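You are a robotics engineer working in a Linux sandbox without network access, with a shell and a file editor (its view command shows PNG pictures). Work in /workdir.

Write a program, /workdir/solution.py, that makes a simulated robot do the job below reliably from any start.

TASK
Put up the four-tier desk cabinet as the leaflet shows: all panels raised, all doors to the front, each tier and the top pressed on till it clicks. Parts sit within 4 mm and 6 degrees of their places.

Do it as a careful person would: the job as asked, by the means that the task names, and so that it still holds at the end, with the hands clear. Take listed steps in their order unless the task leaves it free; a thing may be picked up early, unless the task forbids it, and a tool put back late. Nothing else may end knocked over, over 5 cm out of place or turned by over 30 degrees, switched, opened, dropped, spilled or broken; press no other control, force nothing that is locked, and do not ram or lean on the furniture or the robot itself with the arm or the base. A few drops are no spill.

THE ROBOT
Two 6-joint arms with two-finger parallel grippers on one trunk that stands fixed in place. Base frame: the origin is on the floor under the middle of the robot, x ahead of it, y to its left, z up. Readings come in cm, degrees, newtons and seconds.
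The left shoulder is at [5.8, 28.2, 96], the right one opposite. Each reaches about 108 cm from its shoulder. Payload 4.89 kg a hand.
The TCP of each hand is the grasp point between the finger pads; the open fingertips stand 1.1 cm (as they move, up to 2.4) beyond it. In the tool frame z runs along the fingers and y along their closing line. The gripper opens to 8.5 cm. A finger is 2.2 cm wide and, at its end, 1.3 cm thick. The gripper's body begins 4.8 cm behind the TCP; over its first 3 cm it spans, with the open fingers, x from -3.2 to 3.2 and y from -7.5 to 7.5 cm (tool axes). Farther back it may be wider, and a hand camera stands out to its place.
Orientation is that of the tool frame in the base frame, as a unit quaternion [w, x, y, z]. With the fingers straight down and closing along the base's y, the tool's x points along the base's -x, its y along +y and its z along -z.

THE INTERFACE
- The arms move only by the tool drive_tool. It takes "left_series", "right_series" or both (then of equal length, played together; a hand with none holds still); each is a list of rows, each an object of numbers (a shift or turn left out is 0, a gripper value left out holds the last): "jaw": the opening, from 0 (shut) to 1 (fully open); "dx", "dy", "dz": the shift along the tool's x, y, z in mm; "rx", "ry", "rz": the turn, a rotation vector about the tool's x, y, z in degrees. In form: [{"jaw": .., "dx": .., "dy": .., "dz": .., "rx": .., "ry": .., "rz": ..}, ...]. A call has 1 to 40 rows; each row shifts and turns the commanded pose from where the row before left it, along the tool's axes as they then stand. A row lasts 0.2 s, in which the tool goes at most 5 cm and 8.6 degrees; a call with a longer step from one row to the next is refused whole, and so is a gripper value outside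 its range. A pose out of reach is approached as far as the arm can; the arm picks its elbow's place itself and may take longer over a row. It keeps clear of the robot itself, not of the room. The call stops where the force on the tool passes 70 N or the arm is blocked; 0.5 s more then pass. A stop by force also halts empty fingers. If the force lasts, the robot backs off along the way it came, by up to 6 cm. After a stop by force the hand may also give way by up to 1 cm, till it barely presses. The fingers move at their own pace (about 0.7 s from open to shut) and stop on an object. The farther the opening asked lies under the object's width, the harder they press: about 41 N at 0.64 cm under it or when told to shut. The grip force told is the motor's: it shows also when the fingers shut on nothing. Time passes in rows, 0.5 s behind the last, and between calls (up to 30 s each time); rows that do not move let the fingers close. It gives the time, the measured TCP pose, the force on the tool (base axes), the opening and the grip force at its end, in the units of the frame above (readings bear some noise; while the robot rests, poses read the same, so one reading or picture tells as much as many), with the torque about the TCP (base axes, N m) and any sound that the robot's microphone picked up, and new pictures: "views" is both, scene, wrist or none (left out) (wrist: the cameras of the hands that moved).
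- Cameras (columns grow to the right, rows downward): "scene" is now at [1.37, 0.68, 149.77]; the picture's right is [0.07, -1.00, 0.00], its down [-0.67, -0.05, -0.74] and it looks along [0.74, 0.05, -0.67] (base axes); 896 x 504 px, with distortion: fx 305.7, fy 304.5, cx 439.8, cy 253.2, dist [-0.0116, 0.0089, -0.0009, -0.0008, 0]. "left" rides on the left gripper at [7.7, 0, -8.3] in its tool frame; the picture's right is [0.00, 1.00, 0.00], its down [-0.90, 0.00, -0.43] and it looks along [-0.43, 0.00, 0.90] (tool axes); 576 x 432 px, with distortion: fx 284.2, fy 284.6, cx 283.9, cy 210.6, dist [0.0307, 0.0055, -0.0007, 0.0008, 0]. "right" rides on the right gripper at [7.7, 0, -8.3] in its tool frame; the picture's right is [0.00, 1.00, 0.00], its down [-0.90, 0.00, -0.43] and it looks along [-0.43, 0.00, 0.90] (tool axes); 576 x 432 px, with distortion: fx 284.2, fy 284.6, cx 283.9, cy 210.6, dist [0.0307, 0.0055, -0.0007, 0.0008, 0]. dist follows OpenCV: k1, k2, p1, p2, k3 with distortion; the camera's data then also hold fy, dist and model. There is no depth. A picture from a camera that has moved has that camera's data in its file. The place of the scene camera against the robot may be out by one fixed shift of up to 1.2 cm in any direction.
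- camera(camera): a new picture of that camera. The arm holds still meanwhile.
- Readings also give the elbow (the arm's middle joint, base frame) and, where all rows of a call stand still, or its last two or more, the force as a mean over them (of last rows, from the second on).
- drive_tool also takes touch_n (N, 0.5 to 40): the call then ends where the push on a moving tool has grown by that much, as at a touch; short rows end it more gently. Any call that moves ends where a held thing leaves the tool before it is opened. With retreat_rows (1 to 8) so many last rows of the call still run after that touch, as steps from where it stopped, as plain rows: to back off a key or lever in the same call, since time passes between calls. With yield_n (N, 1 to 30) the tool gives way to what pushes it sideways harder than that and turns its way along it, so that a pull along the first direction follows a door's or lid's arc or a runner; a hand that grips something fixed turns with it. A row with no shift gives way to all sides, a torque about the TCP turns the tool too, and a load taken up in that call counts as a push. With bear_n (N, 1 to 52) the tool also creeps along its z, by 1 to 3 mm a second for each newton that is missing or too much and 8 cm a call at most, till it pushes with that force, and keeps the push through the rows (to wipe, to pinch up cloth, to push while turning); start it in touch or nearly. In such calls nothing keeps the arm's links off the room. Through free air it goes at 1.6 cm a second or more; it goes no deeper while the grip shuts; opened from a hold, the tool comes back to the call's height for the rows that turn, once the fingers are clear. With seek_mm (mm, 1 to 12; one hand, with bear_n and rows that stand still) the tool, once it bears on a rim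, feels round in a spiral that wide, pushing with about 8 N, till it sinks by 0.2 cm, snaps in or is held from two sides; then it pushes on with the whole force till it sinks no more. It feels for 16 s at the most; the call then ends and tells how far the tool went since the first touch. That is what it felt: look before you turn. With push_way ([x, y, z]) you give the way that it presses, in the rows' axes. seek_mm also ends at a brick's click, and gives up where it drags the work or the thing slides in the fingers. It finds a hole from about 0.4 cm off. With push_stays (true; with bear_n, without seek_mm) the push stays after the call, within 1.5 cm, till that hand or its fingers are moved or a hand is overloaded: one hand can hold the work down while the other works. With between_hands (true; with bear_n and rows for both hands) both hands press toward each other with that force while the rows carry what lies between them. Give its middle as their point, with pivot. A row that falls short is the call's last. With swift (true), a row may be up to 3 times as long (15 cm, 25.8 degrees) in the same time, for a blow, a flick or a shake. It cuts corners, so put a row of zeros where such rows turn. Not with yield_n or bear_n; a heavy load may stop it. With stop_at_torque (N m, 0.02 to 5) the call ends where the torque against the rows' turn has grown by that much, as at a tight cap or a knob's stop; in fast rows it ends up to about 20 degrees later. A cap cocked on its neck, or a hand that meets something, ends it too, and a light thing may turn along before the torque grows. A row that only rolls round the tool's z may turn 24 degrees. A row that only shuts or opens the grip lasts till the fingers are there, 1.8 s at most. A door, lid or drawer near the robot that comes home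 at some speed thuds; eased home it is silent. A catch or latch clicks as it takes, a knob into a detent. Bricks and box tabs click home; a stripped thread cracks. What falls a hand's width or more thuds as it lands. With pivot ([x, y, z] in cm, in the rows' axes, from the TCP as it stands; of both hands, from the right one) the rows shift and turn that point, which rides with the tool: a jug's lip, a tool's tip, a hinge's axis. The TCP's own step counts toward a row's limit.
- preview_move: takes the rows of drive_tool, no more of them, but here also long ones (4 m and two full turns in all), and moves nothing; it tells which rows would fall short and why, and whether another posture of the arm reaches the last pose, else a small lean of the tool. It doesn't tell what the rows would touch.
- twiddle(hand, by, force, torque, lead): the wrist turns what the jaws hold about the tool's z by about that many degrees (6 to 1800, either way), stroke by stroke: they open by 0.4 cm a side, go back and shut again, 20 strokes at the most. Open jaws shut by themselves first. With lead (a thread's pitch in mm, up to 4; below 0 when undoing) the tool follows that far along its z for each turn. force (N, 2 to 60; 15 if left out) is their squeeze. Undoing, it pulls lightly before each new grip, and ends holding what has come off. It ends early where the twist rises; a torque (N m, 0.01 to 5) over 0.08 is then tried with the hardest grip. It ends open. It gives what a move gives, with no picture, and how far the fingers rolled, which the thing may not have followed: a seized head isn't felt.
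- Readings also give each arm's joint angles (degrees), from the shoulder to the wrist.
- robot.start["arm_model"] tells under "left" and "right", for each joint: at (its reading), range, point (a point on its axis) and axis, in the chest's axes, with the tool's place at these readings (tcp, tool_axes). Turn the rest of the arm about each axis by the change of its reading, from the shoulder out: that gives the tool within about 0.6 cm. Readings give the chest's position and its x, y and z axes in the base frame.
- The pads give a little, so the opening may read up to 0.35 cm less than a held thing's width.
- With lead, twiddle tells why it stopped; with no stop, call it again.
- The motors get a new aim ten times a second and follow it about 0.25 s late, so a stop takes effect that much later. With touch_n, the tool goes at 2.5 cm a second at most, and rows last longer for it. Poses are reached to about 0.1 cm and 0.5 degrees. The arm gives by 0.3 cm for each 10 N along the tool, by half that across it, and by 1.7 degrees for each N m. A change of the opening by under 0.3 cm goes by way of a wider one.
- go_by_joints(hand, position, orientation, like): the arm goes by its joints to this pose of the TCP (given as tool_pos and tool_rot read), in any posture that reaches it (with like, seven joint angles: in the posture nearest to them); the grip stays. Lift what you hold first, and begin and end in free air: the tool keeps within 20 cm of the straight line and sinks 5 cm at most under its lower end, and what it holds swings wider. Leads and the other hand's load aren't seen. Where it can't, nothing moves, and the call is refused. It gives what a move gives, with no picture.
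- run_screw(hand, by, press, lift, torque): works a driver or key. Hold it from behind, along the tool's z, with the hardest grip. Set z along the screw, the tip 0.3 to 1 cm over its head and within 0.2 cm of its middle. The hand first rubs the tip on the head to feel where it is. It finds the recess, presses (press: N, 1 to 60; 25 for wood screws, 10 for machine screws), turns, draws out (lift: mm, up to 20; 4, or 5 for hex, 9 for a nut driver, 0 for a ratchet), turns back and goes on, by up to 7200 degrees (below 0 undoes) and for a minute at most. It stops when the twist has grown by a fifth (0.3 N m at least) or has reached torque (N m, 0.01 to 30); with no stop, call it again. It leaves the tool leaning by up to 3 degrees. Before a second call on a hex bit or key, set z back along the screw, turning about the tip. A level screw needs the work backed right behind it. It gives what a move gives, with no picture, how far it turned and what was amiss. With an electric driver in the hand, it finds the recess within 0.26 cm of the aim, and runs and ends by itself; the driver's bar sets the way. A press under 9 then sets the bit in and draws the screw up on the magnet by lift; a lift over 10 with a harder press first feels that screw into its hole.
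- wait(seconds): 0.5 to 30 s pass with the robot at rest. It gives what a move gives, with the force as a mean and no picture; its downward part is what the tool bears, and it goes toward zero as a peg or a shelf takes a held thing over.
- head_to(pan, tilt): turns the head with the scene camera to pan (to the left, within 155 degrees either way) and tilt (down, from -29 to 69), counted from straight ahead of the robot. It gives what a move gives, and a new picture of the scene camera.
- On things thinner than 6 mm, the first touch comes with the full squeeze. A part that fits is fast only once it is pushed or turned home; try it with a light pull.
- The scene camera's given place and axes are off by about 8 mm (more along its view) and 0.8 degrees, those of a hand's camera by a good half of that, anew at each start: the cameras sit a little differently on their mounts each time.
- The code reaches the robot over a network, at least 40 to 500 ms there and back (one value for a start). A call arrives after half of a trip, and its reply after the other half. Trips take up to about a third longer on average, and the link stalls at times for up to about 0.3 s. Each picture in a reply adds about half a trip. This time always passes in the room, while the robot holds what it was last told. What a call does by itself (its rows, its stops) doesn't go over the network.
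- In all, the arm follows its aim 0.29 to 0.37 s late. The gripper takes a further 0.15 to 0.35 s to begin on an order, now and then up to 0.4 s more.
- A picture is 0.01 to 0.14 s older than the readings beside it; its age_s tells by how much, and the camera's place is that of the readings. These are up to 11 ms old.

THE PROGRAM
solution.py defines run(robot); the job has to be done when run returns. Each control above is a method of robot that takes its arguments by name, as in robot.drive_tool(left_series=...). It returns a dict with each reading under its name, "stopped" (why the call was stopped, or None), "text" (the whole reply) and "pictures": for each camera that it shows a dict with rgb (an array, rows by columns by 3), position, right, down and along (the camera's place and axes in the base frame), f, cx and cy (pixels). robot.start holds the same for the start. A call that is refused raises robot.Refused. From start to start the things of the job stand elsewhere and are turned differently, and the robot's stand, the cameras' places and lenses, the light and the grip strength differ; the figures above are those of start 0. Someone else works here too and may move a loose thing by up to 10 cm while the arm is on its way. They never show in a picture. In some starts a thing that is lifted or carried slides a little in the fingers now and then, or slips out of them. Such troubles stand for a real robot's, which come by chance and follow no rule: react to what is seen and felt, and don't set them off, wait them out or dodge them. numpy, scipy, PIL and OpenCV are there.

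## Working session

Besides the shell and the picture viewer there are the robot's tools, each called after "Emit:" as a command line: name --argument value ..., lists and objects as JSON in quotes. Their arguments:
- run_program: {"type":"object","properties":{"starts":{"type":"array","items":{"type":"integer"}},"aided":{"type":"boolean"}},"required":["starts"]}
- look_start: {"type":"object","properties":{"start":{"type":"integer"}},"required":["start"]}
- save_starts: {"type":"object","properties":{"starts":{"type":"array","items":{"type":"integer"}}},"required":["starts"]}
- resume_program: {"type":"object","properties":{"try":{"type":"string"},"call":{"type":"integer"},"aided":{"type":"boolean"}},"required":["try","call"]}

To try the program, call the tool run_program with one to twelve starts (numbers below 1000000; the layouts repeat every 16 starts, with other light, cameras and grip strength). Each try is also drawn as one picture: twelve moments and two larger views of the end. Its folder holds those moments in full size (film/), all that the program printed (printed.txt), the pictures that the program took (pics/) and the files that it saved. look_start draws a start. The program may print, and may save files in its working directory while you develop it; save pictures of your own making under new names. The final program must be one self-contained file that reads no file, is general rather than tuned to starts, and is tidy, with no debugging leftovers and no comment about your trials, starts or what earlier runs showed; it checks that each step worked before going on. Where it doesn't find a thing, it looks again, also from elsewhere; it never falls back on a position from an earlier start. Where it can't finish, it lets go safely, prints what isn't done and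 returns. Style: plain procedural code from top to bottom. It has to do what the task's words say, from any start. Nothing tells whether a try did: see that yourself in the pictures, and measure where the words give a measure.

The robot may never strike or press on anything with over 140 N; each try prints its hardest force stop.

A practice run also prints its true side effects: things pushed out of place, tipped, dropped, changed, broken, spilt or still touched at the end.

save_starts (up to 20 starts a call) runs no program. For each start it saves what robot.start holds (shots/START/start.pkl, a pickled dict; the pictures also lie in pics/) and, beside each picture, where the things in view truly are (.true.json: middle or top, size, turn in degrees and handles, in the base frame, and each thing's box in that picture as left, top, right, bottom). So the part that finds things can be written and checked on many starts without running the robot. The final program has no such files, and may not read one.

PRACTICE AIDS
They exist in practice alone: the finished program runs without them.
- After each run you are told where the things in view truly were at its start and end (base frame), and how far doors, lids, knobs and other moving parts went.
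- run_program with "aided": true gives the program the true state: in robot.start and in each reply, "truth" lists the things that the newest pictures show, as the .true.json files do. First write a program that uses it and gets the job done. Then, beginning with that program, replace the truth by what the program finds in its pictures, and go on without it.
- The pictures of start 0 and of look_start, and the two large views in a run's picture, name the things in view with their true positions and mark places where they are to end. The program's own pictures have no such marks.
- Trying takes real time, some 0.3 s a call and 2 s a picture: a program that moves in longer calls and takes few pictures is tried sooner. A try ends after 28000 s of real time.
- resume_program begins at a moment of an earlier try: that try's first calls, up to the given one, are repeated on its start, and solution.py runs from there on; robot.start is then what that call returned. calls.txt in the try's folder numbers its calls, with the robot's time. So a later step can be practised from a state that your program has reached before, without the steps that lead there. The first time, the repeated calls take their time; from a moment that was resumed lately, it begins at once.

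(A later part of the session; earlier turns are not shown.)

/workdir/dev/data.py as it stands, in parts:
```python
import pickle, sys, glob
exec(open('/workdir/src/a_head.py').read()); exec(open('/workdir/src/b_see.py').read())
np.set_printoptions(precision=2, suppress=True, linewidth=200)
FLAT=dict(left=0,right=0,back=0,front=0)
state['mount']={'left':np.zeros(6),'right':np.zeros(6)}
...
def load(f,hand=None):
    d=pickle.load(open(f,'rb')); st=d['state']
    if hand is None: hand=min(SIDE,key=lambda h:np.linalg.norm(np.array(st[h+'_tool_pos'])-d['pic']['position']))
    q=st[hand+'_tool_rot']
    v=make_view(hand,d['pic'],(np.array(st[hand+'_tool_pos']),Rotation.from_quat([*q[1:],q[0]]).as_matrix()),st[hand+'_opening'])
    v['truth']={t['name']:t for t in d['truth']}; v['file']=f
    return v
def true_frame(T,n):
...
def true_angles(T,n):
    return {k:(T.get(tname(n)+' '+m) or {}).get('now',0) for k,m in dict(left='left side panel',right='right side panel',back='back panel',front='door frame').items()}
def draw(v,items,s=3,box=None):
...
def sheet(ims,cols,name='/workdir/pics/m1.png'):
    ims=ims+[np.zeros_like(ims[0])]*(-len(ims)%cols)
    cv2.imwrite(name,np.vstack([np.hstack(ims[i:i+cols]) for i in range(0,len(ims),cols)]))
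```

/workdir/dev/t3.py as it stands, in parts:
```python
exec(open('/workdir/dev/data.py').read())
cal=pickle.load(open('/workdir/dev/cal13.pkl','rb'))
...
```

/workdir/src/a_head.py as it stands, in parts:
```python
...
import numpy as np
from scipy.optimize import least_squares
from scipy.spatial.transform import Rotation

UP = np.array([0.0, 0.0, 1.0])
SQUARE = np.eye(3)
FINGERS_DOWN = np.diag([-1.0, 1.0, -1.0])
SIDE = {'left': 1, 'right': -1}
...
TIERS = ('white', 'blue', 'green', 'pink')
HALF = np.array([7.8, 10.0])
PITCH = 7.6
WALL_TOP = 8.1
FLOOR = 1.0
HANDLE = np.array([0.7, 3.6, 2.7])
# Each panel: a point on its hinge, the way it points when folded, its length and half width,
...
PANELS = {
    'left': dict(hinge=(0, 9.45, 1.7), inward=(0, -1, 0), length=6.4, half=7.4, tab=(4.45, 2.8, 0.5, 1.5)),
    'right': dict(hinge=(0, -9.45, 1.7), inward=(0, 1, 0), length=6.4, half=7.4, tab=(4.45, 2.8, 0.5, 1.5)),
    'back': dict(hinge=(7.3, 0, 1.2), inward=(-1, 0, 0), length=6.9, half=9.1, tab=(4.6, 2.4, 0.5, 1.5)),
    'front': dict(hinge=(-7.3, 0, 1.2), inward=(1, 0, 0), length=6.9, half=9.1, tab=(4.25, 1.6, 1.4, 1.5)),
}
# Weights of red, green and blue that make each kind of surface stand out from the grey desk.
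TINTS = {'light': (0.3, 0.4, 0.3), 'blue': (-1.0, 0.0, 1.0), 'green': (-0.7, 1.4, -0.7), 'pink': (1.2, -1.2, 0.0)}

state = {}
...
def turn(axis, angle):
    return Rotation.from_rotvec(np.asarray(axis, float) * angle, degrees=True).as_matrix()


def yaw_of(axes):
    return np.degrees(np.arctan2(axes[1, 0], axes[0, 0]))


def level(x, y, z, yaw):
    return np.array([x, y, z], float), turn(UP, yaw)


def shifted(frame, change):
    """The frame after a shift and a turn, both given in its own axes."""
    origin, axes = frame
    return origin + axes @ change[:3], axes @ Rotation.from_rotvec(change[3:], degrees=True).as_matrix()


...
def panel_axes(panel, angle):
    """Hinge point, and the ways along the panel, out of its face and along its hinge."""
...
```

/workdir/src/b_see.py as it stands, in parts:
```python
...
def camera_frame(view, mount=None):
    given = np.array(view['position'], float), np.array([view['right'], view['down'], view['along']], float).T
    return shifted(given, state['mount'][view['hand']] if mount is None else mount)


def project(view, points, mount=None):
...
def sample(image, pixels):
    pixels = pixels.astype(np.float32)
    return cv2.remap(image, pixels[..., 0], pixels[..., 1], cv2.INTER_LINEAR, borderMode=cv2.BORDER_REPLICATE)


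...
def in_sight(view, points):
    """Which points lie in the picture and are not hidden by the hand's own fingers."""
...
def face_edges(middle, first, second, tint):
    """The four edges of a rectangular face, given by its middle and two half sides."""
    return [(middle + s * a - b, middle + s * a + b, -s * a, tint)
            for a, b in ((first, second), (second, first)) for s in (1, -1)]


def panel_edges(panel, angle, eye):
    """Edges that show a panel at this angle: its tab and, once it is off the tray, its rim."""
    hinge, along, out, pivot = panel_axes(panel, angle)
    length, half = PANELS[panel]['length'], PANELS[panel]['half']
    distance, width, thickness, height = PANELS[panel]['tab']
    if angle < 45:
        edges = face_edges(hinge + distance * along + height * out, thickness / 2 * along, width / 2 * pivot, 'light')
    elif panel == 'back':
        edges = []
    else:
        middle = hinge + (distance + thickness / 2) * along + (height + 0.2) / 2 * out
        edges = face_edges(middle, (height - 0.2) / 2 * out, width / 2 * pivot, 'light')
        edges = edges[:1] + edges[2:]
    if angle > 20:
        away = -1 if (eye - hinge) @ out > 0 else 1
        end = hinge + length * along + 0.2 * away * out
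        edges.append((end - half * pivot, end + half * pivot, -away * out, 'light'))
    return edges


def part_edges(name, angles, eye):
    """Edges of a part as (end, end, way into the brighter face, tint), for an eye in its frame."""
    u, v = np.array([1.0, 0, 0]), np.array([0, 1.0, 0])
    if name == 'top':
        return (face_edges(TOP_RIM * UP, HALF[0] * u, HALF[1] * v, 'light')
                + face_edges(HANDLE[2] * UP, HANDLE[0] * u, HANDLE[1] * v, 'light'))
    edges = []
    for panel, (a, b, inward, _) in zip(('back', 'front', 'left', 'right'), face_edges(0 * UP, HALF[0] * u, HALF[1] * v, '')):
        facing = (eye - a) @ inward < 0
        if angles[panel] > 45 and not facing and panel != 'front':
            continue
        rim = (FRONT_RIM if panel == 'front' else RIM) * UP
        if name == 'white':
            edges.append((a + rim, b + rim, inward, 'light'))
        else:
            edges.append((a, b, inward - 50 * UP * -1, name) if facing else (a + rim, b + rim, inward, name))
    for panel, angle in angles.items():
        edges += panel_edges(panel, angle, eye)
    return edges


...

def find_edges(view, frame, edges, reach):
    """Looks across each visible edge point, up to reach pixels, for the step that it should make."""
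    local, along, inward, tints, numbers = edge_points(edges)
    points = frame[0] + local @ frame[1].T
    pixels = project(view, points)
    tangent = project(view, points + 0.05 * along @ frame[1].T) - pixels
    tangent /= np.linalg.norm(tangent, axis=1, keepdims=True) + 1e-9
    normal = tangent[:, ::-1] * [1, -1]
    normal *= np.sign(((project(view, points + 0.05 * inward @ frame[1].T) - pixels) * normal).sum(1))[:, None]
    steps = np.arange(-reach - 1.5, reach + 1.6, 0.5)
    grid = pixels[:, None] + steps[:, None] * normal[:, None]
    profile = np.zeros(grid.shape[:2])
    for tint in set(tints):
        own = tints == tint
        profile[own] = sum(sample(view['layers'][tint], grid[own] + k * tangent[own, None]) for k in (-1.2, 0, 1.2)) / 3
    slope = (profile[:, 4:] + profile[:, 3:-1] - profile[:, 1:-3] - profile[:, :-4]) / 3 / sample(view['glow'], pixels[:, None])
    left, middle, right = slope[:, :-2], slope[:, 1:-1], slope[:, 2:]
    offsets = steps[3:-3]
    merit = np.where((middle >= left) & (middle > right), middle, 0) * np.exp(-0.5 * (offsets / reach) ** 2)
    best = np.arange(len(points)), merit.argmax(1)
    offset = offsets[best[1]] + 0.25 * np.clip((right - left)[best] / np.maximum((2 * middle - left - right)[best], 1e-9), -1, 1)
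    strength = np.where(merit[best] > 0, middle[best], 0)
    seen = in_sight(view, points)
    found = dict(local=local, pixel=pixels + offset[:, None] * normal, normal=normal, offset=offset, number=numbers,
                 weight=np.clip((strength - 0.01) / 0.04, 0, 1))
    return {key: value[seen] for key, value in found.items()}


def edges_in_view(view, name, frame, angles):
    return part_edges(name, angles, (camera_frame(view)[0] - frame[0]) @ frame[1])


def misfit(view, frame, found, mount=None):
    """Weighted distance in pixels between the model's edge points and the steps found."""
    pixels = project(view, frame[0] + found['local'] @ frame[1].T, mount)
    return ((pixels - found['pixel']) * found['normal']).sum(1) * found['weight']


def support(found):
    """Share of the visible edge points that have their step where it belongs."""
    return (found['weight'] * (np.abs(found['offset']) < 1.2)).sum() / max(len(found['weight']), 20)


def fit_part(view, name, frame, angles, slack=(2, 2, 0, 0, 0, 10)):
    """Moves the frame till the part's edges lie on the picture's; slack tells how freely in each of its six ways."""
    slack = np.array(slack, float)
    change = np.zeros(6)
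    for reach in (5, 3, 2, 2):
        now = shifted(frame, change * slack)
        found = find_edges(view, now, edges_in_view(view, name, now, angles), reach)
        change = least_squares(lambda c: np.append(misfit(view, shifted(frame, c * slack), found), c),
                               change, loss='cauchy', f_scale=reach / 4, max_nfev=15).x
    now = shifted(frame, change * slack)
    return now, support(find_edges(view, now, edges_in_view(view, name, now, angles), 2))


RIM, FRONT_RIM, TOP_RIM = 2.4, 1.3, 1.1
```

View /workdir/pics/m1.png

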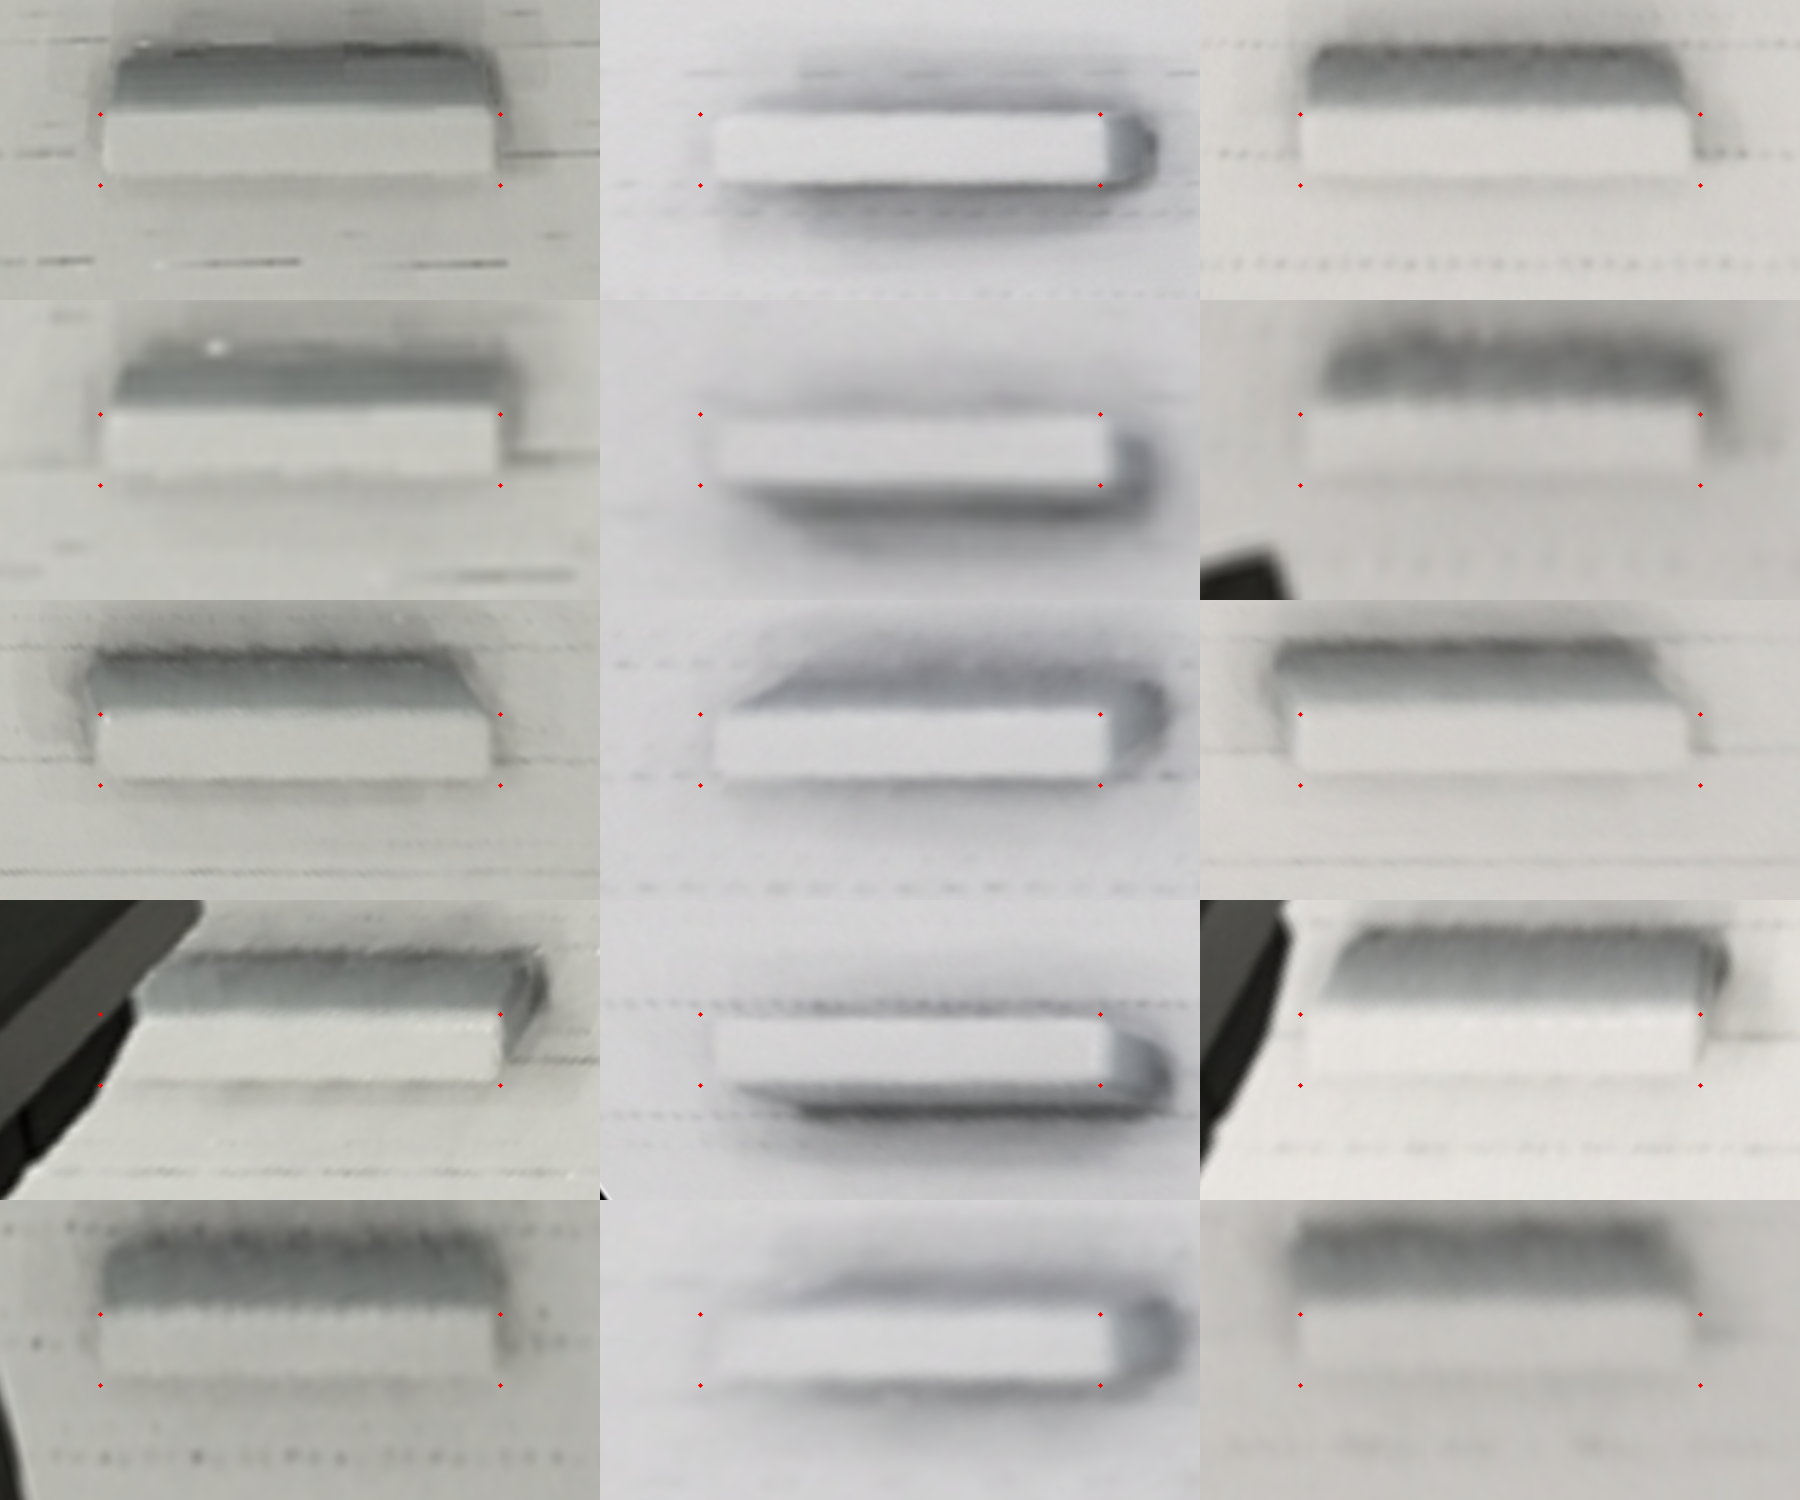

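```bash
cd /workdir && python - <<'EOF'
import re
a=open('src/a_head.py').read()
a=a.replace("WALL_TOP = 8.1\nFLOOR = 1.0\nHANDLE = np.array([0.7, 3.6, 2.7])","FLOOR, FRONT_RIM, RIM, WALL_TOP = 1.0, 1.3, 2.4, 8.1\nTOP_RIM = 1.2\nHANDLE = np.array([0.7, 4.0, 2.55])")
a=a.replace("UP = np.array([0.0, 0.0, 1.0])\nSQUARE = np.eye(3)","SQUARE = np.eye(3)\nAHEAD, LEFTWARD, UP = SQUARE")
a=a.replace("TINTS = {'light':","TINTS = {'white':")
open('src/a_head.py','w').write(a)
b=open('src/b_see.py').read()
b=b.replace("'light'","'white'").replace("\n\nRIM, FRONT_RIM, TOP_RIM = 2.4, 1.3, 1.1\n","")
i=b.index("def panel_edges"); j=b.index("def find_edges")
b=b[:i]+'''def panel_edges(name, panel, raised):
    """The edges that show one panel of a tier, folded or raised."""
    hinge, along, out, pivot = panel_axes(panel, 90 if raised else 0)
    length, half = PANELS[panel]['length'], PANELS[panel]['half']
    distance, width, thickness, height = PANELS[panel]['tab']
    if not raised:
        return face_edges(hinge + distance * along + height * out, thickness / 2 * along, width / 2 * pivot, 'white')
    middle = hinge + (distance + thickness / 2) * along + (height + 0.2) / 2 * out
    tab = face_edges(middle, (height - 0.2) / 2 * out, width / 2 * pivot, 'white')
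    outer, inner = hinge + length * along + 0.2 * out, hinge + length * along - 0.2 * out
    foot = hinge * [1, 1, 0] + FLOOR * UP - 0.2 * out
    if panel == 'back':
        return [(outer - half * pivot, outer + half * pivot, -out, 'white'),
                (foot - half * pivot, foot + half * pivot, -out, name)]
    if panel == 'front':
        return [(inner - half * pivot, inner + half * pivot, -out, name), tab[0], tab[2], tab[3]]
    return [(outer - half * pivot, outer + half * pivot, -out, 'white'), tab[0], tab[2], tab[3]]


def part_edges(view, name, frame, raised):
    """Edges of a part as (end, end, way into the face that stands out, tint); raised tells of each known panel."""
    outline = face_edges(np.zeros(3), HALF[0] * AHEAD, HALF[1] * LEFTWARD, 'white')
    if name == 'top':
        return ([(a + TOP_RIM * UP, b + TOP_RIM * UP, inward, tint) for a, b, inward, tint in outline]
                + face_edges(HANDLE[2] * UP, HANDLE[0] * AHEAD, HANDLE[1] * LEFTWARD, 'white'))
    eye = (camera_frame(view)[0] - frame[0]) @ frame[1]
    edges = []
    for panel, (a, b, inward, _) in zip(('back', 'front', 'left', 'right'), outline):
        facing = (eye - a) @ inward < 0
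        rim = (FRONT_RIM if panel == 'front' else RIM) * UP
        if facing and name != 'white':
            edges.append((a, b, UP, name))
        elif facing or panel == 'front' or not raised.get(panel, True):
            edges.append((a + rim, b + rim, inward, name))
    for panel in raised:
        edges += panel_edges(name, panel, raised[panel])
    return edges


def edge_points(edges):
    """Points along the edges, with each one's way along its edge, way inward, tint and edge number."""
    rows = []
    for number, (a, b, inward, tint) in enumerate(edges):
        length = np.linalg.norm(b - a)
        margin = min(0.5, (0.25 + 0.03 * length) / length)
        for share in np.linspace(margin, 1 - margin, max(1, int(2 * length))):
            rows.append((a + share * (b - a), (b - a) / length, inward / np.linalg.norm(inward), tint, number))
    return [np.array(column) for column in zip(*rows)]


'''+b[j:]
i=b.index("def edges_in_view"); j=b.index("def misfit")
b=b[:i]+b[j:]
i=b.index("def support")
b=b[:i]+'''def support(found):
    """Share of the visible edges that have their step where it belongs; long edges count a little more."""
    if len(found['number']) < 6:
        return 0.0
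    counts = np.bincount(found['number'])[found['number']]
    return np.average(found['weight'] * (np.abs(found['offset']) < 1.3), weights=counts ** -0.5)


def fit_part(view, name, frame, raised, slack=(2, 2, 0, 0, 0, 10)):
    """Moves the frame till the part's edges lie on the picture's; slack tells how freely in each of its six ways."""
    slack = np.array(slack, float)
    change = np.zeros(6)
    for reach in (7, 4, 2, 2):
        now = shifted(frame, change * slack)
        found = find_edges(view, now, part_edges(view, name, now, raised), reach)
        change = least_squares(lambda c: np.append(misfit(view, shifted(frame, c * slack), found), c),
                               change, loss='cauchy', f_scale=reach / 4, max_nfev=8).x
    now = shifted(frame, change * slack)
    found = find_edges(view, now, part_edges(view, name, now, raised), 2)
    return now, support(found) * min(1, len(found['number']) / 90)


def outline_guesses(view, name, frame, radius, yaws, count):
    """The likeliest few frames of a part's outline within radius of the given frame."""
    layer = cv2.GaussianBlur(view['layers']['white' if name == 'top' else name], (0, 0), 1.5)
    steps = np.arange(-radius, radius + 0.1, 0.8)
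    span = np.arange(-radius - 14, radius + 14.1, 0.4)
    maps = []
    for height in (0.3, TOP_RIM if name == 'top' else RIM):
        ground = frame[0] + np.stack(np.meshgrid(span, span, [height], indexing='ij'), -1)[:, :, 0]
        pixels = project(view, ground)
        slope = np.gradient(cv2.GaussianBlur(sample(layer, pixels), (0, 0), 1.0))
        maps.append(np.stack(slope, -1) * (in_sight(view, ground) / sample(view['glow'], pixels))[..., None])
    sides = face_edges(np.zeros(3), HALF[0] * AHEAD, HALF[1] * LEFTWARD, name)
    scores = np.zeros((len(yaws), len(steps), len(steps)))
    for score, yaw in zip(scores, yaws):
        axes = turn(UP, yaw)
        for a, b, inward, _ in sides:
            cells = np.round((np.linspace(a, b, 12)[1:-1] @ axes.T + 14)[:, :2] / 0.4).astype(int)
            rises = [np.clip(slopes @ (axes @ inward / np.linalg.norm(inward))[:2] / 0.06, 0, 1) for slopes in maps]
            score += np.max([sum(rise[i::2, j::2][:len(steps), :len(steps)] for i, j in cells) for rise in rises], 0)
    guesses = []
    for _ in range(count):
        k, i, j = np.unravel_index(scores.argmax(), scores.shape)
        guesses.append((frame[0] + [steps[i], steps[j], 0], turn(UP, yaws[k])))
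        scores[:, max(i - 2, 0):i + 3, max(j - 2, 0):j + 3] = 0
    return guesses


def gap_between(middles, yaws, other):
    """Least gap between outlines at these middles and yaws, and another part's; below 0 they overlap."""
    c, s = np.cos(np.radians(yaws)), np.sin(np.radians(yaws))
    own = np.stack([np.stack([c, s], -1), np.stack([-s, c], -1)], -2)
    theirs = other[1][:2, :2].T
    apart = middles[..., :2] - other[0][:2]
    overlap = np.abs(own @ theirs.T)
    along_own = np.abs((own * apart[..., None, :]).sum(-1)) - HALF - overlap @ HALF
    along_theirs = np.abs(apart @ theirs.T) - HALF - HALF @ overlap
    return np.maximum(along_own.max(-1), along_theirs.max(-1))


def search_part(view, name, frame, raised, radius, yaws, slack=(2, 2, 0, 0, 0, 10), taken=()):
    """The best fit of a part near a frame, away from the frames that are taken."""
    best = frame, 0.0
    guesses = [guess for guess in outline_guesses(view, name, frame, radius, yaws, 3 + int(radius))
               if all(gap_between(guess[0], yaw_of(guess[1]), other) > -3 for other in taken)]
    for guess in guesses[:6]:
        best = max(best, fit_part(view, name, guess, raised, slack), key=lambda fit: fit[1])
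        if best[1] > 0.85:
            break
    return best


def desk_bounds(view, frames):
    """The desk's front edge, and its side edge on the side of this view's hand."""
    s = SIDE[view['hand']]
    middles = np.array([frame[0] for frame in frames])
    xs = np.arange(middles[:, 0].min() - 32, middles[:, 0].max(), 0.5)
    ys = s * np.arange((s * middles[:, 1]).max() - 30, (s * middles[:, 1]).max() + 50, 0.5)
    ground = np.stack(np.meshgrid(xs, ys, [state['desk']], indexing='ij'), -1)[:, :, 0]
    colour = np.log(sample(cv2.GaussianBlur(view['rgb'].astype(np.float32), (0, 0), 1.2), project(view, ground)) + 8)
    shade = np.dstack([colour[..., 0] - colour[..., 2], colour[..., 1] - colour[..., 2], 0.12 * colour[..., 1]])
    distance = np.min([np.max(np.abs((ground - origin) @ axes)[..., :2] - HALF, -1) for origin, axes in frames], 0)
    usable = in_sight(view, ground) & (distance > 1.5)
    grey = np.median(shade[usable & (distance < 4)], 0)
    votes = np.clip((0.08 - np.linalg.norm(shade - grey, axis=-1)) / 0.04, -1, 1) * usable
    totals = votes[::-1].cumsum(0)[::-1].cumsum(1)
    i, j = np.unravel_index(totals.argmax(), totals.shape)
    return xs[i], ys[j]


def solve_mount(hand, sightings):
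    """Finds how a camera really sits on its hand from sightings (view, part, its frame in that view) of resting parts."""
    names = sorted({name for _, name, _ in sightings})
    first = {name: frame for _, name, frame in sightings}

    def frames(x):
        return {name: level(*(first[name][0][:2] + x[6 + 3 * i:8 + 3 * i]), state['desk'], yaw_of(first[name][1]) + x[8 + 3 * i])
                for i, name in enumerate(names)}

    def residuals(x):
        now = frames(x)
        return np.concatenate([0.5 * x[:6]] + [misfit(view, now[name], edges, x[:6])
                                               for (view, name, _), edges in zip(sightings, found)])

    x = np.append(state['mount'][hand], np.zeros(3 * len(names)))
    found = [find_edges(view, frame, part_edges(view, name, frame, FOLDED), 2) for view, name, frame in sightings]
    for scale in (4.0, 1.0, 0.5):
        x = least_squares(residuals, x, loss='cauchy', f_scale=scale, max_nfev=15).x
        state['mount'][hand] = x[:6]
        now = frames(x)
        found = [find_edges(view, now[name], part_edges(view, name, now[name], FOLDED), 2) for view, name, _ in sightings]
    return now, min(support(edges) for edges in found)


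'''
open('src/b_see.py','w').write(b)
a=open('src/a_head.py').read()
a=a.replace("# Weights of red","FOLDED = dict.fromkeys(PANELS, False)\n# Weights of red")
open('src/a_head.py','w').write(a)
d=open('dev/data.py').read()
d=d.replace("edges_in_view","part_edges").replace("FLAT=dict(left=0,right=0,back=0,front=0)","FLAT=FOLDED; state['desk']=74.0")
open('dev/data.py','w').write(d)
EOF
cat > dev/t4.py <<'EOF'
exec(open('/workdir/dev/data.py').read())
import time
cal=pickle.load(open('/workdir/dev/cal13.pkl','rb'))
def err(fr,t): return np.append((fr[0]-t[0])[:2],(yaw_of(fr[1])-yaw_of(t[1])+90)%180-90)
for s in [1,2,4,7,9,12]:
    state['mount']={'left':np.zeros(6),'right':np.zeros(6)}
    V={h:[load('/workdir/runs/013_start%d/%s_%s.pkl'%(s,h,k)) for k in ['survey','n1','n3']] for h in SIDE}
    T={}; [T.update(v['truth']) for h in V for v in V[h]]
    t0=time.time(); P={}; out=[]
    for n in ('blue','green','pink','white','top'):
        yaws=np.arange(-88,90,4) if n=='top' else np.arange(-48,49,4)
        fits=[search_part(V[h][0],n,level(85,SIDE[h]*15,74,0),FOLDED,32,yaws,(2,2,1,0,0,10),P.values()) for h in SIDE]
        fr,sc=max(fits,key=lambda f:f[1]); P[n]=fr
        out.append('%s %.2f %.2f e%.1f'%(n,fits[0][1],fits[1][1],np.linalg.norm(err(fr,true_frame(T,n))[:2])))
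    print(s,*out,'%.1fs'%(time.time()-t0),sep=' | ')
    for h in SIDE:
        t0=time.time(); sight=[]
        for v in V[h]:
            for n in P:
                if in_sight(v,P[n][0][None])[0]:
                    fr,sc=search_part(v,n,P[n],FOLDED,2.4,yaw_of(P[n][1])+np.array([-3,0,3]),(2,2,1,1,1,10))
                    if sc>.75: sight.append((v,n,fr))
        fr,w=solve_mount(h,sight)
        print('   ',h,len(sight),'%.2f'%w,state['mount'][h]-cal[s,h][0],*[err(fr[n],true_frame(T,n)) for n in fr],np.array(desk_bounds(V[h][0],list({**P,**fr}.values()))),'%.1fs'%(time.time()-t0))
EOF
time python dev/t4.py
```

```text
1 | blue 0.95 0.31 e0.2 | green 0.59 0.86 e0.5 | pink 0.83 0.43 e0.2 | white 0.86 0.90 e0.6 | top 0.00 0.89 e0.4 | 3.2s
    left 8 0.77 [-0.01  0.03  0.    0.04  0.04 -0.06] [-0.1   0.01  0.02] [0.06 0.12 0.22] [-0.11  0.17 -0.03] [-0.14  0.25 -0.18] [-0.13  0.11  0.06] [65.76 55.07] 1.5s
    right 8 0.86 [-0.04  0.04  0.02  0.04  0.11 -0.48] [-0.46  0.06  0.85] [-0.07  0.03  0.44] [-0.51  0.11 -0.21] [-0.07  0.14  0.11] [-0.32  0.    0.37] [ 65.9  -54.26] 0.9s
2 | blue 0.98 0.44 e0.5 | green 0.50 0.89 e0.9 | pink 0.90 0.24 e0.7 | white 0.95 0.93 e0.5 | top 0.00 0.95 e0.9 | 2.9s
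    left 7 0.87 [ 0.    0.07  0.07  0.08 -0.    0.1 ] [-0.06 -0.11  0.  ] [-0.    0.02  0.04] [-0.16 -0.05 -0.39] [-0.24  0.05 -0.39] [-0.13 -0.06  0.08] [65.94 59.89] 1.3s
    right 8 0.78 [-0.08  0.11  0.1   0.08  0.19 -0.63] [-0.61 -0.06  0.6 ] [-0.02  0.04  0.68] [-0.08  0.29  0.32] [-0.38 -0.04  0.67] [ 65.89 -48.81] 0.6s
4 | blue 0.96 0.43 e0.1 | green 0.57 0.68 e0.2 | pink 0.84 0.85 e0.5 | white 0.85 0.85 e0.3 | top 0.00 0.83 e0.6 | 2.8s
    left 5 0.85 [-0.41  0.06  0.    0.09  0.91 -1.61] [ 0.1  -0.08  2.02] [0.27 0.8  1.32] [0.84 0.13 1.8 ] [61.6  50.22] 1.5s
    right 5 0.78 [ 0.28  0.14  0.01  0.25 -0.53 -0.02] [-0.01 -0.36  0.09] [ 0.02 -0.03 -0.04] [-0.24 -0.22  0.23] [-0.1  -0.33 -0.15] [ 60.99 -59.62] 1.1s
7 | blue 0.98 0.98 e0.8 | green 0.54 0.88 e0.9 | pink 0.94 0.73 e0.4 | white 0.97 0.95 e0.4 | top 0.00 0.95 e1.1 | 1.8s
    left 6 0.93 [-0.02  0.04  0.    0.06  0.04  0.  ] [0.01 0.07 0.05] [0.04 0.07 0.4 ] [0.   0.1  0.12] [61.25 45.17] 0.7s
    right 9 0.86 [-0.01  0.05  0.01  0.06  0.02 -0.06] [ 0.05 -0.01  0.06] [-0.02 -0.01  0.04] [ 0.19 -0.08  0.97] [ 0.    0.01 -0.06] [-0.04 -0.02  0.02] [ 61.18 -63.97] 0.9s
9 | blue 0.99 0.34 e0.5 | green 0.54 0.88 e0.7 | pink 0.88 0.22 e0.5 | white 0.90 0.97 e0.9 | top 0.00 0.98 e0.8 | 2.1s
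    left 8 0.87 [-0.01  0.07  0.03  0.12 -0.    0.5 ] [-0.13 -0.02 -0.45] [-0.41  0.15 -0.37] [-0.06 -0.09 -0.14] [-0.63  0.16 -0.25] [-0.36  0.06 -0.31] [61.17 55.01] 1.0s
    right 9 0.88 [ 0.    0.02  0.05  0.   -0.   -0.05] [-0.03  0.    0.08] [0.02 0.   0.03] [0.17 0.01 0.75] [-0.01  0.01  0.17] [-0.07 -0.05  0.07] [ 61.27 -53.99] 0.7s
12 | blue 0.90 0.96 e0.7 | green 0.55 0.86 e0.7 | pink 0.91 0.85 e0.2 | white 0.93 0.94 e0.8 | top 0.00 0.94 e0.7 | 1.6s
    left 3 0.90 [-0.14 -0.23  0.12  0.   -0.22  0.23] [-0.18 -0.29 -0.32] [-0.25 -0.33 -0.6 ] [-0.35 -0.19 -0.43] [60.97 44.27] 0.7s
    right 8 0.84 [ 0.06  0.07  0.02  0.08 -0.11  0.02] [ 0.02 -0.1   0.03] [-0.05 -0.04  0.09] [-0.08 -0.06 -0.47] [-0.1  -0.02  0.1 ] [-0.1  -0.03 -0.07] [ 61.05 -64.22] 0.7s
real	0m27.112s
user	0m30.288s
sys	0m0.206s
```

```bash
cd /workdir && cat > dev/t5.py <<'EOF'
exec(open('/workdir/dev/data.py').read())
cal=pickle.load(open('/workdir/dev/cal13.pkl','rb'))
def err(fr,t): return np.append((fr[0]-t[0])[:2],(yaw_of(fr[1])-yaw_of(t[1])+90)%180-90)
for s,h,n in [(4,'left','blue'),(12,'left','blue'),(4,'right','green')]:
    state['mount']={'left':np.zeros(6),'right':np.zeros(6)}
    for k in ['n1','n3']:
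        v=load('/workdir/runs/013_start%d/%s_%s.pkl'%(s,h,k)); t=cal[s,h][1][n]
        g=outline_guesses(v,n,t,2.4,yaw_of(t[1])+np.array([-3,0,3]),3)
        for q in g:
            fr,sc=fit_part(v,n,q,FOLDED,(2,2,1,1,1,10))
            print(s,h,k,err(q,t),err(fr,t),fr[0][2],'%.2f'%sc)
EOF
python dev/t5.py
```

```text
4 left n1 [ 1.6  0.8 -3. ] [ 1.54 -0.08 -0.71] 72.58282225327278 0.24
4 left n1 [ 1.6 -2.4 -3. ] [ 1.97 -1.85 -1.74] 75.52379652164757 0.20
4 left n1 [-0.8  0.8  0. ] [-0.5 -0.1 -0.6] 72.44422222494131 0.41
4 left n3 [1.6 2.4 0. ] [ 1.92  1.94 -0.68] 75.2929516692742 0.16
4 left n3 [ 1.6 -0.8  0. ] [ 1.87 -1.43 -0.54] 74.90034831193081 0.14
4 left n3 [-0.8  2.4  0. ] [-0.03  1.99 -0.72] 74.71092130492876 0.32
12 left n1 [ 1.6 -2.4  0. ] [ 1.86 -1.74  1.33] 75.59061087133543 0.31
12 left n1 [0.8 0.8 0. ] [ 1.05  0.01 -0.24] 71.3614071667953 0.41
12 left n1 [-0.8 -2.4  0. ] [-0.58 -2.24 -0.51] 72.78344633683886 0.26
12 left n3 [1.6 2.4 0. ] [ 1.86  2.06 -0.71] 74.74647902518821 0.25
12 left n3 [ 1.6 -0.8  0. ] [ 1.8  -0.53 -1.07] 73.04338529556625 0.23
12 left n3 [-0.8  2.4  0. ] [-0.41  2.88 -0.34] 72.77445387521257 0.19
4 right n1 [0. 0. 0.] [ 0.18 -0.09 -0.43] 73.77015380202471 0.96
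4 right n1 [0.  2.4 0. ] [ 0.09  3.15 -0.36] 73.85581556295462 0.34
4 right n1 [2.4 0.  3. ] [ 2.05 -0.02 -0.41] 73.6997934353515 0.36
4 right n3 [0. 0. 0.] [-0.22  0.01 -0.35] 73.74882859575006 0.85
4 right n3 [ 0.  -2.4  0. ] [-0.14 -3.22 -0.44] 73.81599012135825 0.34
4 right n3 [-2.4  0.   0. ] [-2.41 -0.07 -0.3 ] 73.65627074717706 0.29
```

```bash
cd /workdir && python - <<'EOF'
b=open('src/b_see.py').read()
b=b.replace('''def fit_part(''','''def solve(residuals, x, scale, rounds):
    """Least squares in which residuals beyond scale count less, and x is drawn lightly to zero."""
    unit = np.eye(len(x))
    for _ in range(rounds):
        r = residuals(x)
        slopes = np.array([residuals(x + 1e-4 * e) - r for e in unit]) / 1e-4
        weighted = slopes / (1 + (r / scale) ** 2)
        x = x - np.linalg.solve(weighted @ slopes.T + unit, weighted @ r + x)
    return x


def fit_part(''')
b=b.replace('''        change = least_squares(lambda c: np.append(misfit(view, shifted(frame, c * slack), found), c),
                               change, loss='cauchy', f_scale=reach / 4, max_nfev=8).x
''','''        change = solve(lambda c: misfit(view, shifted(frame, c * slack), found), change, reach / 3, 2)
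''')
b=b.replace('''        return np.concatenate([0.5 * x[:6]] + [misfit(view, now[name], edges, x[:6])
                                               for (view, name, _), edges in zip(sightings, found)])
''','''        return np.concatenate([misfit(view, now[name], edges, x[:6]) for (view, name, _), edges in zip(sightings, found)])
''')
b=b.replace("x = least_squares(residuals, x, loss='cauchy', f_scale=scale, max_nfev=15).x","x = solve(residuals, x, scale, 3)")
b=b.replace('''            rises = [np.clip(slopes @ (axes @ inward / np.linalg.norm(inward))[:2] / 0.06, 0, 1) for slopes in maps]
''','''            way = (axes @ inward)[:2] / np.linalg.norm(inward)
            rises = [cv2.dilate(np.clip(slopes @ way / 0.06, 0, 1), np.ones((3, 3))) for slopes in maps]
''')
open('src/b_see.py','w').write(b)
a=open('src/a_head.py').read().replace("from scipy.optimize import least_squares\n","")
open('src/a_head.py','w').write(a)
EOF
python dev/t5.py | head -12; python dev/t4.py
```

```text
4 left n1 [0. 0. 0.] [ 0.    0.03 -0.78] 74.67212903354236 0.95
4 left n1 [ 0.  -2.4  0. ] [ 0.   -1.99 -0.82] 74.75952987988363 0.30
4 left n1 [2.4 0.  0. ] [ 2.55  0.01 -0.74] 74.65599821647231 0.25
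4 left n3 [0. 0. 0.] [-0.03 -0.04 -0.73] 74.63561678357134 0.94
4 left n3 [ 0.   2.4 -3. ] [-0.03  1.99 -0.72] 74.70751621300084 0.32
4 left n3 [2.4 0.  0. ] [ 2.52 -0.01 -0.73] 74.58805328621794 0.27
12 left n1 [0. 0. 0.] [-0.18 -0.01 -0.3 ] 74.7042280196403 0.98
12 left n1 [ 0.  -2.4 -3. ] [-0.06 -1.99 -0.32] 74.75882777274002 0.35
12 left n1 [2.4 0.  0. ] [ 2.4   0.15 -0.3 ] 74.95339280116275 0.32
12 left n3 [0. 0. 0.] [ 0.15 -0.07 -0.3 ] 74.7089878930184 0.98
12 left n3 [0.  2.4 0. ] [ 0.03  1.93 -0.3 ] 74.77196986848163 0.35
12 left n3 [2.4 0.  0. ] [ 2.67  0.09 -0.31] 74.68523020950717 0.36
1 | blue 0.95 0.31 e0.2 | green 0.52 0.86 e0.5 | pink 0.83 0.42 e0.2 | white 0.87 0.90 e0.6 | top 0.00 0.89 e0.4 | 2.0s
    left 8 0.80 [-0.03  0.02 -0.    0.02  0.09 -0.12] [-0.1   0.01  0.09] [0.11 0.14 0.28] [-0.1   0.21 -0.16] [-0.1   0.13  0.13] [65.77 55.11] 0.6s
    right 7 0.86 [ 0.01  0.03  0.01  0.04 -0.01 -0.14] [-0.17  0.05  0.34] [-0.07  0.03  0.06] [-0.11  0.02 -0.27] [-0.17 -0.04 -0.03] [ 66.2  -54.38] 0.5s
2 | blue 0.98 0.35 e0.5 | green 0.50 0.89 e0.9 | pink 0.90 0.25 e0.7 | white 0.95 0.93 e0.5 | top 0.00 0.95 e0.9 | 2.0s
    left 8 0.87 [-0.02  0.04  0.04  0.06  0.03  0.08] [-0.07 -0.09  0.04] [-0.    0.01  0.07] [-0.15 -0.06 -0.35] [-0.23  0.06 -0.37] [-0.13 -0.06  0.1 ] [65.93 59.91] 0.5s
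    right 7 0.87 [-0.09  0.08  0.07  0.07  0.17 -0.35] [-0.37  0.01  0.16] [-0.03  0.04  0.42] [-0.12  0.22  0.02] [-0.28 -0.03  0.32] [ 66.13 -48.88] 0.4s
4 | blue 0.96 0.34 e0.1 | green 0.56 0.68 e0.2 | pink 0.83 0.85 e0.5 | white 0.85 0.85 e0.3 | top 0.00 0.83 e0.6 | 2.1s
    left 6 0.85 [ 0.07  0.02  0.01  0.02 -0.17  0.45] [ 0.08 -0.08 -0.3 ] [ 0.07 -0.21 -0.89] [-0.16 -0.06 -0.54] [61.58 49.72] 0.5s
    right 5 0.80 [ 0.32  0.14  0.01  0.24 -0.63  0.28] [ 0.21 -0.35 -0.23] [ 0.02 -0.03 -0.35] [-0.3  -0.34 -0.13] [-0.02 -0.33 -0.45] [ 61.21 -59.74] 0.6s
7 | blue 0.98 0.98 e0.8 | green 0.54 0.88 e0.9 | pink 0.94 0.73 e0.4 | white 0.97 0.95 e0.4 | top 0.00 0.95 e1.1 | 1.7s
    left 7 0.93 [-0.02  0.04 -0.01  0.05  0.04 -0.03] [0.01 0.07 0.11] [0.04 0.09 0.44] [0.03 0.1  0.15] [61.25 45.19] 0.4s
    right 9 0.86 [-0.02  0.05  0.01  0.07  0.04 -0.1 ] [ 0.02 -0.01  0.11] [-0.02 -0.01  0.09] [ 0.17 -0.05  1.15] [ 0.    0.02 -0.01] [-0.05 -0.01  0.07] [ 61.18 -63.97] 0.5s
9 | blue 0.99 0.34 e0.5 | green 0.54 0.88 e0.7 | pink 0.90 0.19 e0.5 | white 0.90 0.97 e0.9 | top 0.00 0.98 e0.8 | 1.8s
    left 9 0.87 [-0.06  0.05  0.01  0.07  0.11 -0.02] [-0.13 -0.02  0.09] [0.03 0.07 0.23] [-0.09  0.1   0.46] [-0.11  0.22  0.38] [-0.14  0.05  0.21] [61.17 55.2 ] 0.5s
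    right 9 0.88 [ 0.07 -0.    0.05 -0.05 -0.16  0.31] [ 0.29 -0.   -0.33] [ 0.01  0.   -0.36] [ 0.5  -0.11  0.36] [-0.04 -0.11 -0.24] [ 0.09 -0.09 -0.32] [ 61.09 -54.11] 0.5s
12 | blue 0.90 0.96 e0.7 | green 0.55 0.86 e0.7 | pink 0.91 0.36 e0.2 | white 0.93 0.94 e0.8 | top 0.00 0.94 e0.7 | 1.7s
    left 5 0.90 [ 0.01  0.   -0.   -0.01 -0.03  0.19] [ 0.06 -0.06 -0.23] [ 0.12  0.   -0.63] [-0.07  0.03 -0.35] [61.47 45.1 ] 0.3s
    right 9 0.84 [ 0.06  0.09  0.03  0.11 -0.11 -0.04] [-0.02 -0.14  0.09] [-0.05 -0.05  0.16] [-0.13 -0.1  -0.39] [-0.08  0.01  0.08] [-0.11 -0.04 -0.02] [ 61.05 -64.19] 0.4s
```

```bash
cd /workdir && cat > dev/t6.py <<'EOF'
exec(open('/workdir/dev/data.py').read())
cal=pickle.load(open('/workdir/dev/cal13.pkl','rb'))
def err(fr,t): return np.append((fr[0]-t[0])[:2],(yaw_of(fr[1])-yaw_of(t[1])+90)%180-90)
import collections
R=collections.defaultdict(list)
for s in [1,2,4,7,9,12]:
  for h,n0 in (('left','blue'),('right','green')):
    state['mount']={'left':np.zeros(6),'right':np.zeros(6)}
    V={k:load('/workdir/runs/013_start%d/%s_%s.pkl'%(s,h,k)) for k in ['survey','n0','n1','n2','n3','w','b']}
    T={}; [T.update(v['truth']) for v in V.values()]
    P={n:true_frame(T,n) for n in TIERS+('top',) if true_frame(T,n)}
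    sight=collections.defaultdict(list)
    for k,v in V.items():
        for n in P:
            if in_sight(v,P[n][0][None])[0]:
                fr,sc=search_part(v,n,P[n],FOLDED,2.4,yaw_of(P[n][1])+np.array([-3,0,3]),(2,2,1,1,1,10))
                if sc>.75 and np.linalg.norm(fr[0]-camera_frame(v)[0])<62: sight[k].append((v,n,fr))
    for sub in (('survey','n1','n3'),('survey','n1','n3','w'),('survey','n1','n3','w','b'),('n1','n3','w','b'),tuple(V)):
      for rep in (1,):
        state['mount'][h]=np.zeros(6)
        S=[q for k in sub for q in sight[k]]
        fr,w=solve_mount(h,S)
        e=[err(fit_part(V[k],n,P[n],FOLDED)[0],P[n]) for k,n in (('n0',n0),('w','white'))]
        R[sub,rep].append(np.mean(e,0))
for k,e in R.items(): print(k,np.sqrt(np.mean(np.square(e),0)),np.abs(e).max(0),np.mean(e,0))
EOF
python dev/t6.py;  sed -i 's/for scale in (4.0, 1.0, 0.5):/for scale in (4.0, 2.0, 1.0, 1.0, 0.7):/' src/b_see.py; python dev/t6.py
```

```text
(('survey', 'n1', 'n3'), 1) [0.06 0.05 0.25] [0.1  0.11 0.52] [-0.   -0.   -0.02]
(('survey', 'n1', 'n3', 'w'), 1) [0.06 0.05 0.19] [0.11 0.11 0.46] [-0.   -0.01 -0.  ]
(('survey', 'n1', 'n3', 'w', 'b'), 1) [0.06 0.05 0.16] [0.11 0.1  0.43] [-0.01 -0.01  0.03]
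(('n1', 'n3', 'w', 'b'), 1) [0.06 0.05 0.16] [0.12 0.1  0.35] [-0.01 -0.   -0.07]
(('survey', 'n0', 'n1', 'n2', 'n3', 'w', 'b'), 1) [0.06 0.05 0.12] [0.12 0.1  0.34] [-0.02 -0.01 -0.  ]
(('survey', 'n1', 'n3'), 1) [0.06 0.05 0.26] [0.11 0.1  0.54] [-0.   -0.   -0.01]
(('survey', 'n1', 'n3', 'w'), 1) [0.06 0.05 0.2 ] [0.11 0.1  0.54] [-0.   -0.01  0.  ]
(('survey', 'n1', 'n3', 'w', 'b'), 1) [0.06 0.05 0.17] [0.11 0.1  0.5 ] [-0.01 -0.01  0.04]
(('n1', 'n3', 'w', 'b'), 1) [0.06 0.05 0.16] [0.12 0.1  0.34] [-0.01 -0.   -0.06]
(('survey', 'n0', 'n1', 'n2', 'n3', 'w', 'b'), 1) [0.06 0.05 0.12] [0.12 0.1  0.34] [-0.02 -0.01 -0.  ]
```

```bash
cd /workdir && sed -i 's/for scale in (4.0, 2.0, 1.0, 1.0, 0.7):/for scale in (4.0, 1.5, 0.7):/' src/b_see.py && cat > dev/t7.py <<'EOF'
exec(open('/workdir/dev/data.py').read())
def err(fr,t): return np.append((fr[0]-t[0]),(yaw_of(fr[1])-yaw_of(t[1])+90)%180-90)
L=lambda k:load('/workdir/runs/010_start0/%s.pkl'%k,'left')
obs=[]
for k,n in (('v001','blue'),('v002','white'),('v003','white'),('v001','pink'),('v010','blue')):
    v=L(k); t=true_frame(v['truth'],n); fr,sc=search_part(v,n,t,FOLDED,2.4,[yaw_of(t[1])],(2,2,1,1,1,10))
    obs.append((v,t,find_edges(v,fr,part_edges(v,n,fr,FOLDED),2)))
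state['mount']['left']=solve(lambda m:np.concatenate([misfit(v,t,f,m) for v,t,f in obs]),np.zeros(6),1,10); print(state['mount'])
ims=[]
for k,n in [('v003','white'),('v004','white'),('v005','white'),('v006','white'),('v007','white'),('v009','white'),('v011','blue'),('v013','blue'),('v014','blue'),('v016','blue'),('c008','white'),('c015','blue')]:
    v=L(k); t=true_frame(v['truth'],n); up={p:a>45 for p,a in true_angles(v['truth'],n).items()}
    if k[0]=='c': up=dict.fromkeys(PANELS,True)
    fr,sc=fit_part(v,n,t,up)
    f=find_edges(v,t,part_edges(v,n,t,up),3)
    print(k,n,err(fr,t),'%.2f'%sc,*['%s%d %.2f/%.2f'%(p[0],up[p],*[support(find_edges(v,fr,panel_edges(n,p,r),2)) for r in (False,True)]) for p in PANELS],sep=' | ')
    if all(up.values()): print('     ',' '.join('%d:%.1f'%(e,np.median(f['offset'][f['number']==e])) for e in sorted(set(f['number']))))
    if k in('v007','v014','v016','v009'): ims.append(draw(v,[(n,t,up)],2.4,(350,250)))
    if k[0]=='c': ims.append(cv2.resize(draw(v,[(n,t,up)],1.46),(840,600)))
sheet(ims,2)
EOF
python dev/t7.py
```

```text
{'left': array([ 0.1 ,  0.5 ,  0.55,  1.14,  0.39, -0.41]), 'right': array([0., 0., 0., 0., 0., 0.])}
v003 | white | [0.24 0.01 0.   0.13] | 0.95 | l0 0.87/0.38 | r0 1.00/0.00 | b0 0.98/0.00 | f0 0.82/0.02
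v004 | white | [0.24 0.   0.   0.21] | 0.78 | l0 0.72/0.33 | r1 0.09/0.47 | b0 0.00/0.00 | f0 0.82/0.02
v005 | white | [0.26 0.01 0.   0.31] | 0.66 | l1 0.00/0.45 | r1 0.13/0.47 | b0 0.00/0.00 | f0 0.82/0.02
v006 | white | [ 0.25 -0.1   0.    0.13] | 0.72 | l1 0.00/0.82 | r1 0.00/0.34 | b1 0.00/0.00 | f0 0.80/0.02
v007 | white | [ 0.23 -0.06  0.   -0.07] | 0.48 | l1 0.13/0.49 | r1 0.00/0.19 | b1 0.00/0.00 | f1 0.00/0.35
      0:2.8 1:2.3 2:0.7 3:-0.0 4:-1.6 5:-1.1 6:1.3 8:1.0 11:1.1 12:-1.2 13:0.8 14:-1.5
v009 | white | [ 0.23 -0.06  0.   -0.6 ] | 0.52 | l1 0.00/0.40 | r1 0.00/0.21 | b1 0.00/0.00 | f1 0.02/0.71
      0:0.4 1:2.9 2:1.0 3:1.8 5:-2.8 6:1.2 8:2.3 11:1.7 12:-0.7 13:0.7 14:1.1
v011 | blue | [0.25 0.04 0.   0.01] | 0.70 | l0 0.79/0.00 | r1 0.00/0.28 | b0 0.00/0.00 | f0 0.82/0.00
v013 | blue | [ 0.28 -0.13  0.    0.33] | 0.57 | l1 0.05/0.87 | r1 0.15/0.31 | b1 0.00/0.00 | f0 0.48/0.00
v014 | blue | [0.4  0.1  0.   0.53] | 0.52 | l1 0.00/0.30 | r1 0.01/0.28 | b1 0.00/0.00 | f1 0.00/0.75
      0:-0.0 1:2.5 2:1.0 3:1.9 4:-2.0 5:-1.0 6:1.1 8:-1.8 11:1.3 12:2.0 13:1.6 14:-0.4
v016 | blue | [ 0.38 -0.14  0.    0.59] | 0.54 | l1 0.00/0.81 | r1 0.00/0.07 | b1 0.00/0.00 | f1 0.00/0.59
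      0:2.9 1:2.8 2:0.9 3:2.8 5:-1.3 6:-0.7 8:-0.9 11:0.7 12:1.2 13:1.1 14:-0.1
c008 | white | [ 0.04  0.07  0.   -0.08] | 0.36 | l1 0.00/0.00 | r1 0.39/0.00 | b1 0.00/1.00 | f1 0.17/0.00
      0:1.0 1:-2.8 10:-0.9 11:-1.5
c015 | blue | [-0.3  -0.12  0.   -1.81] | 0.08 | l1 0.00/0.00 | r1 0.00/0.00 | b1 0.00/0.06 | f1 0.23/0.09
      0:-2.8 1:-2.8 10:0.1 11:-2.9
```

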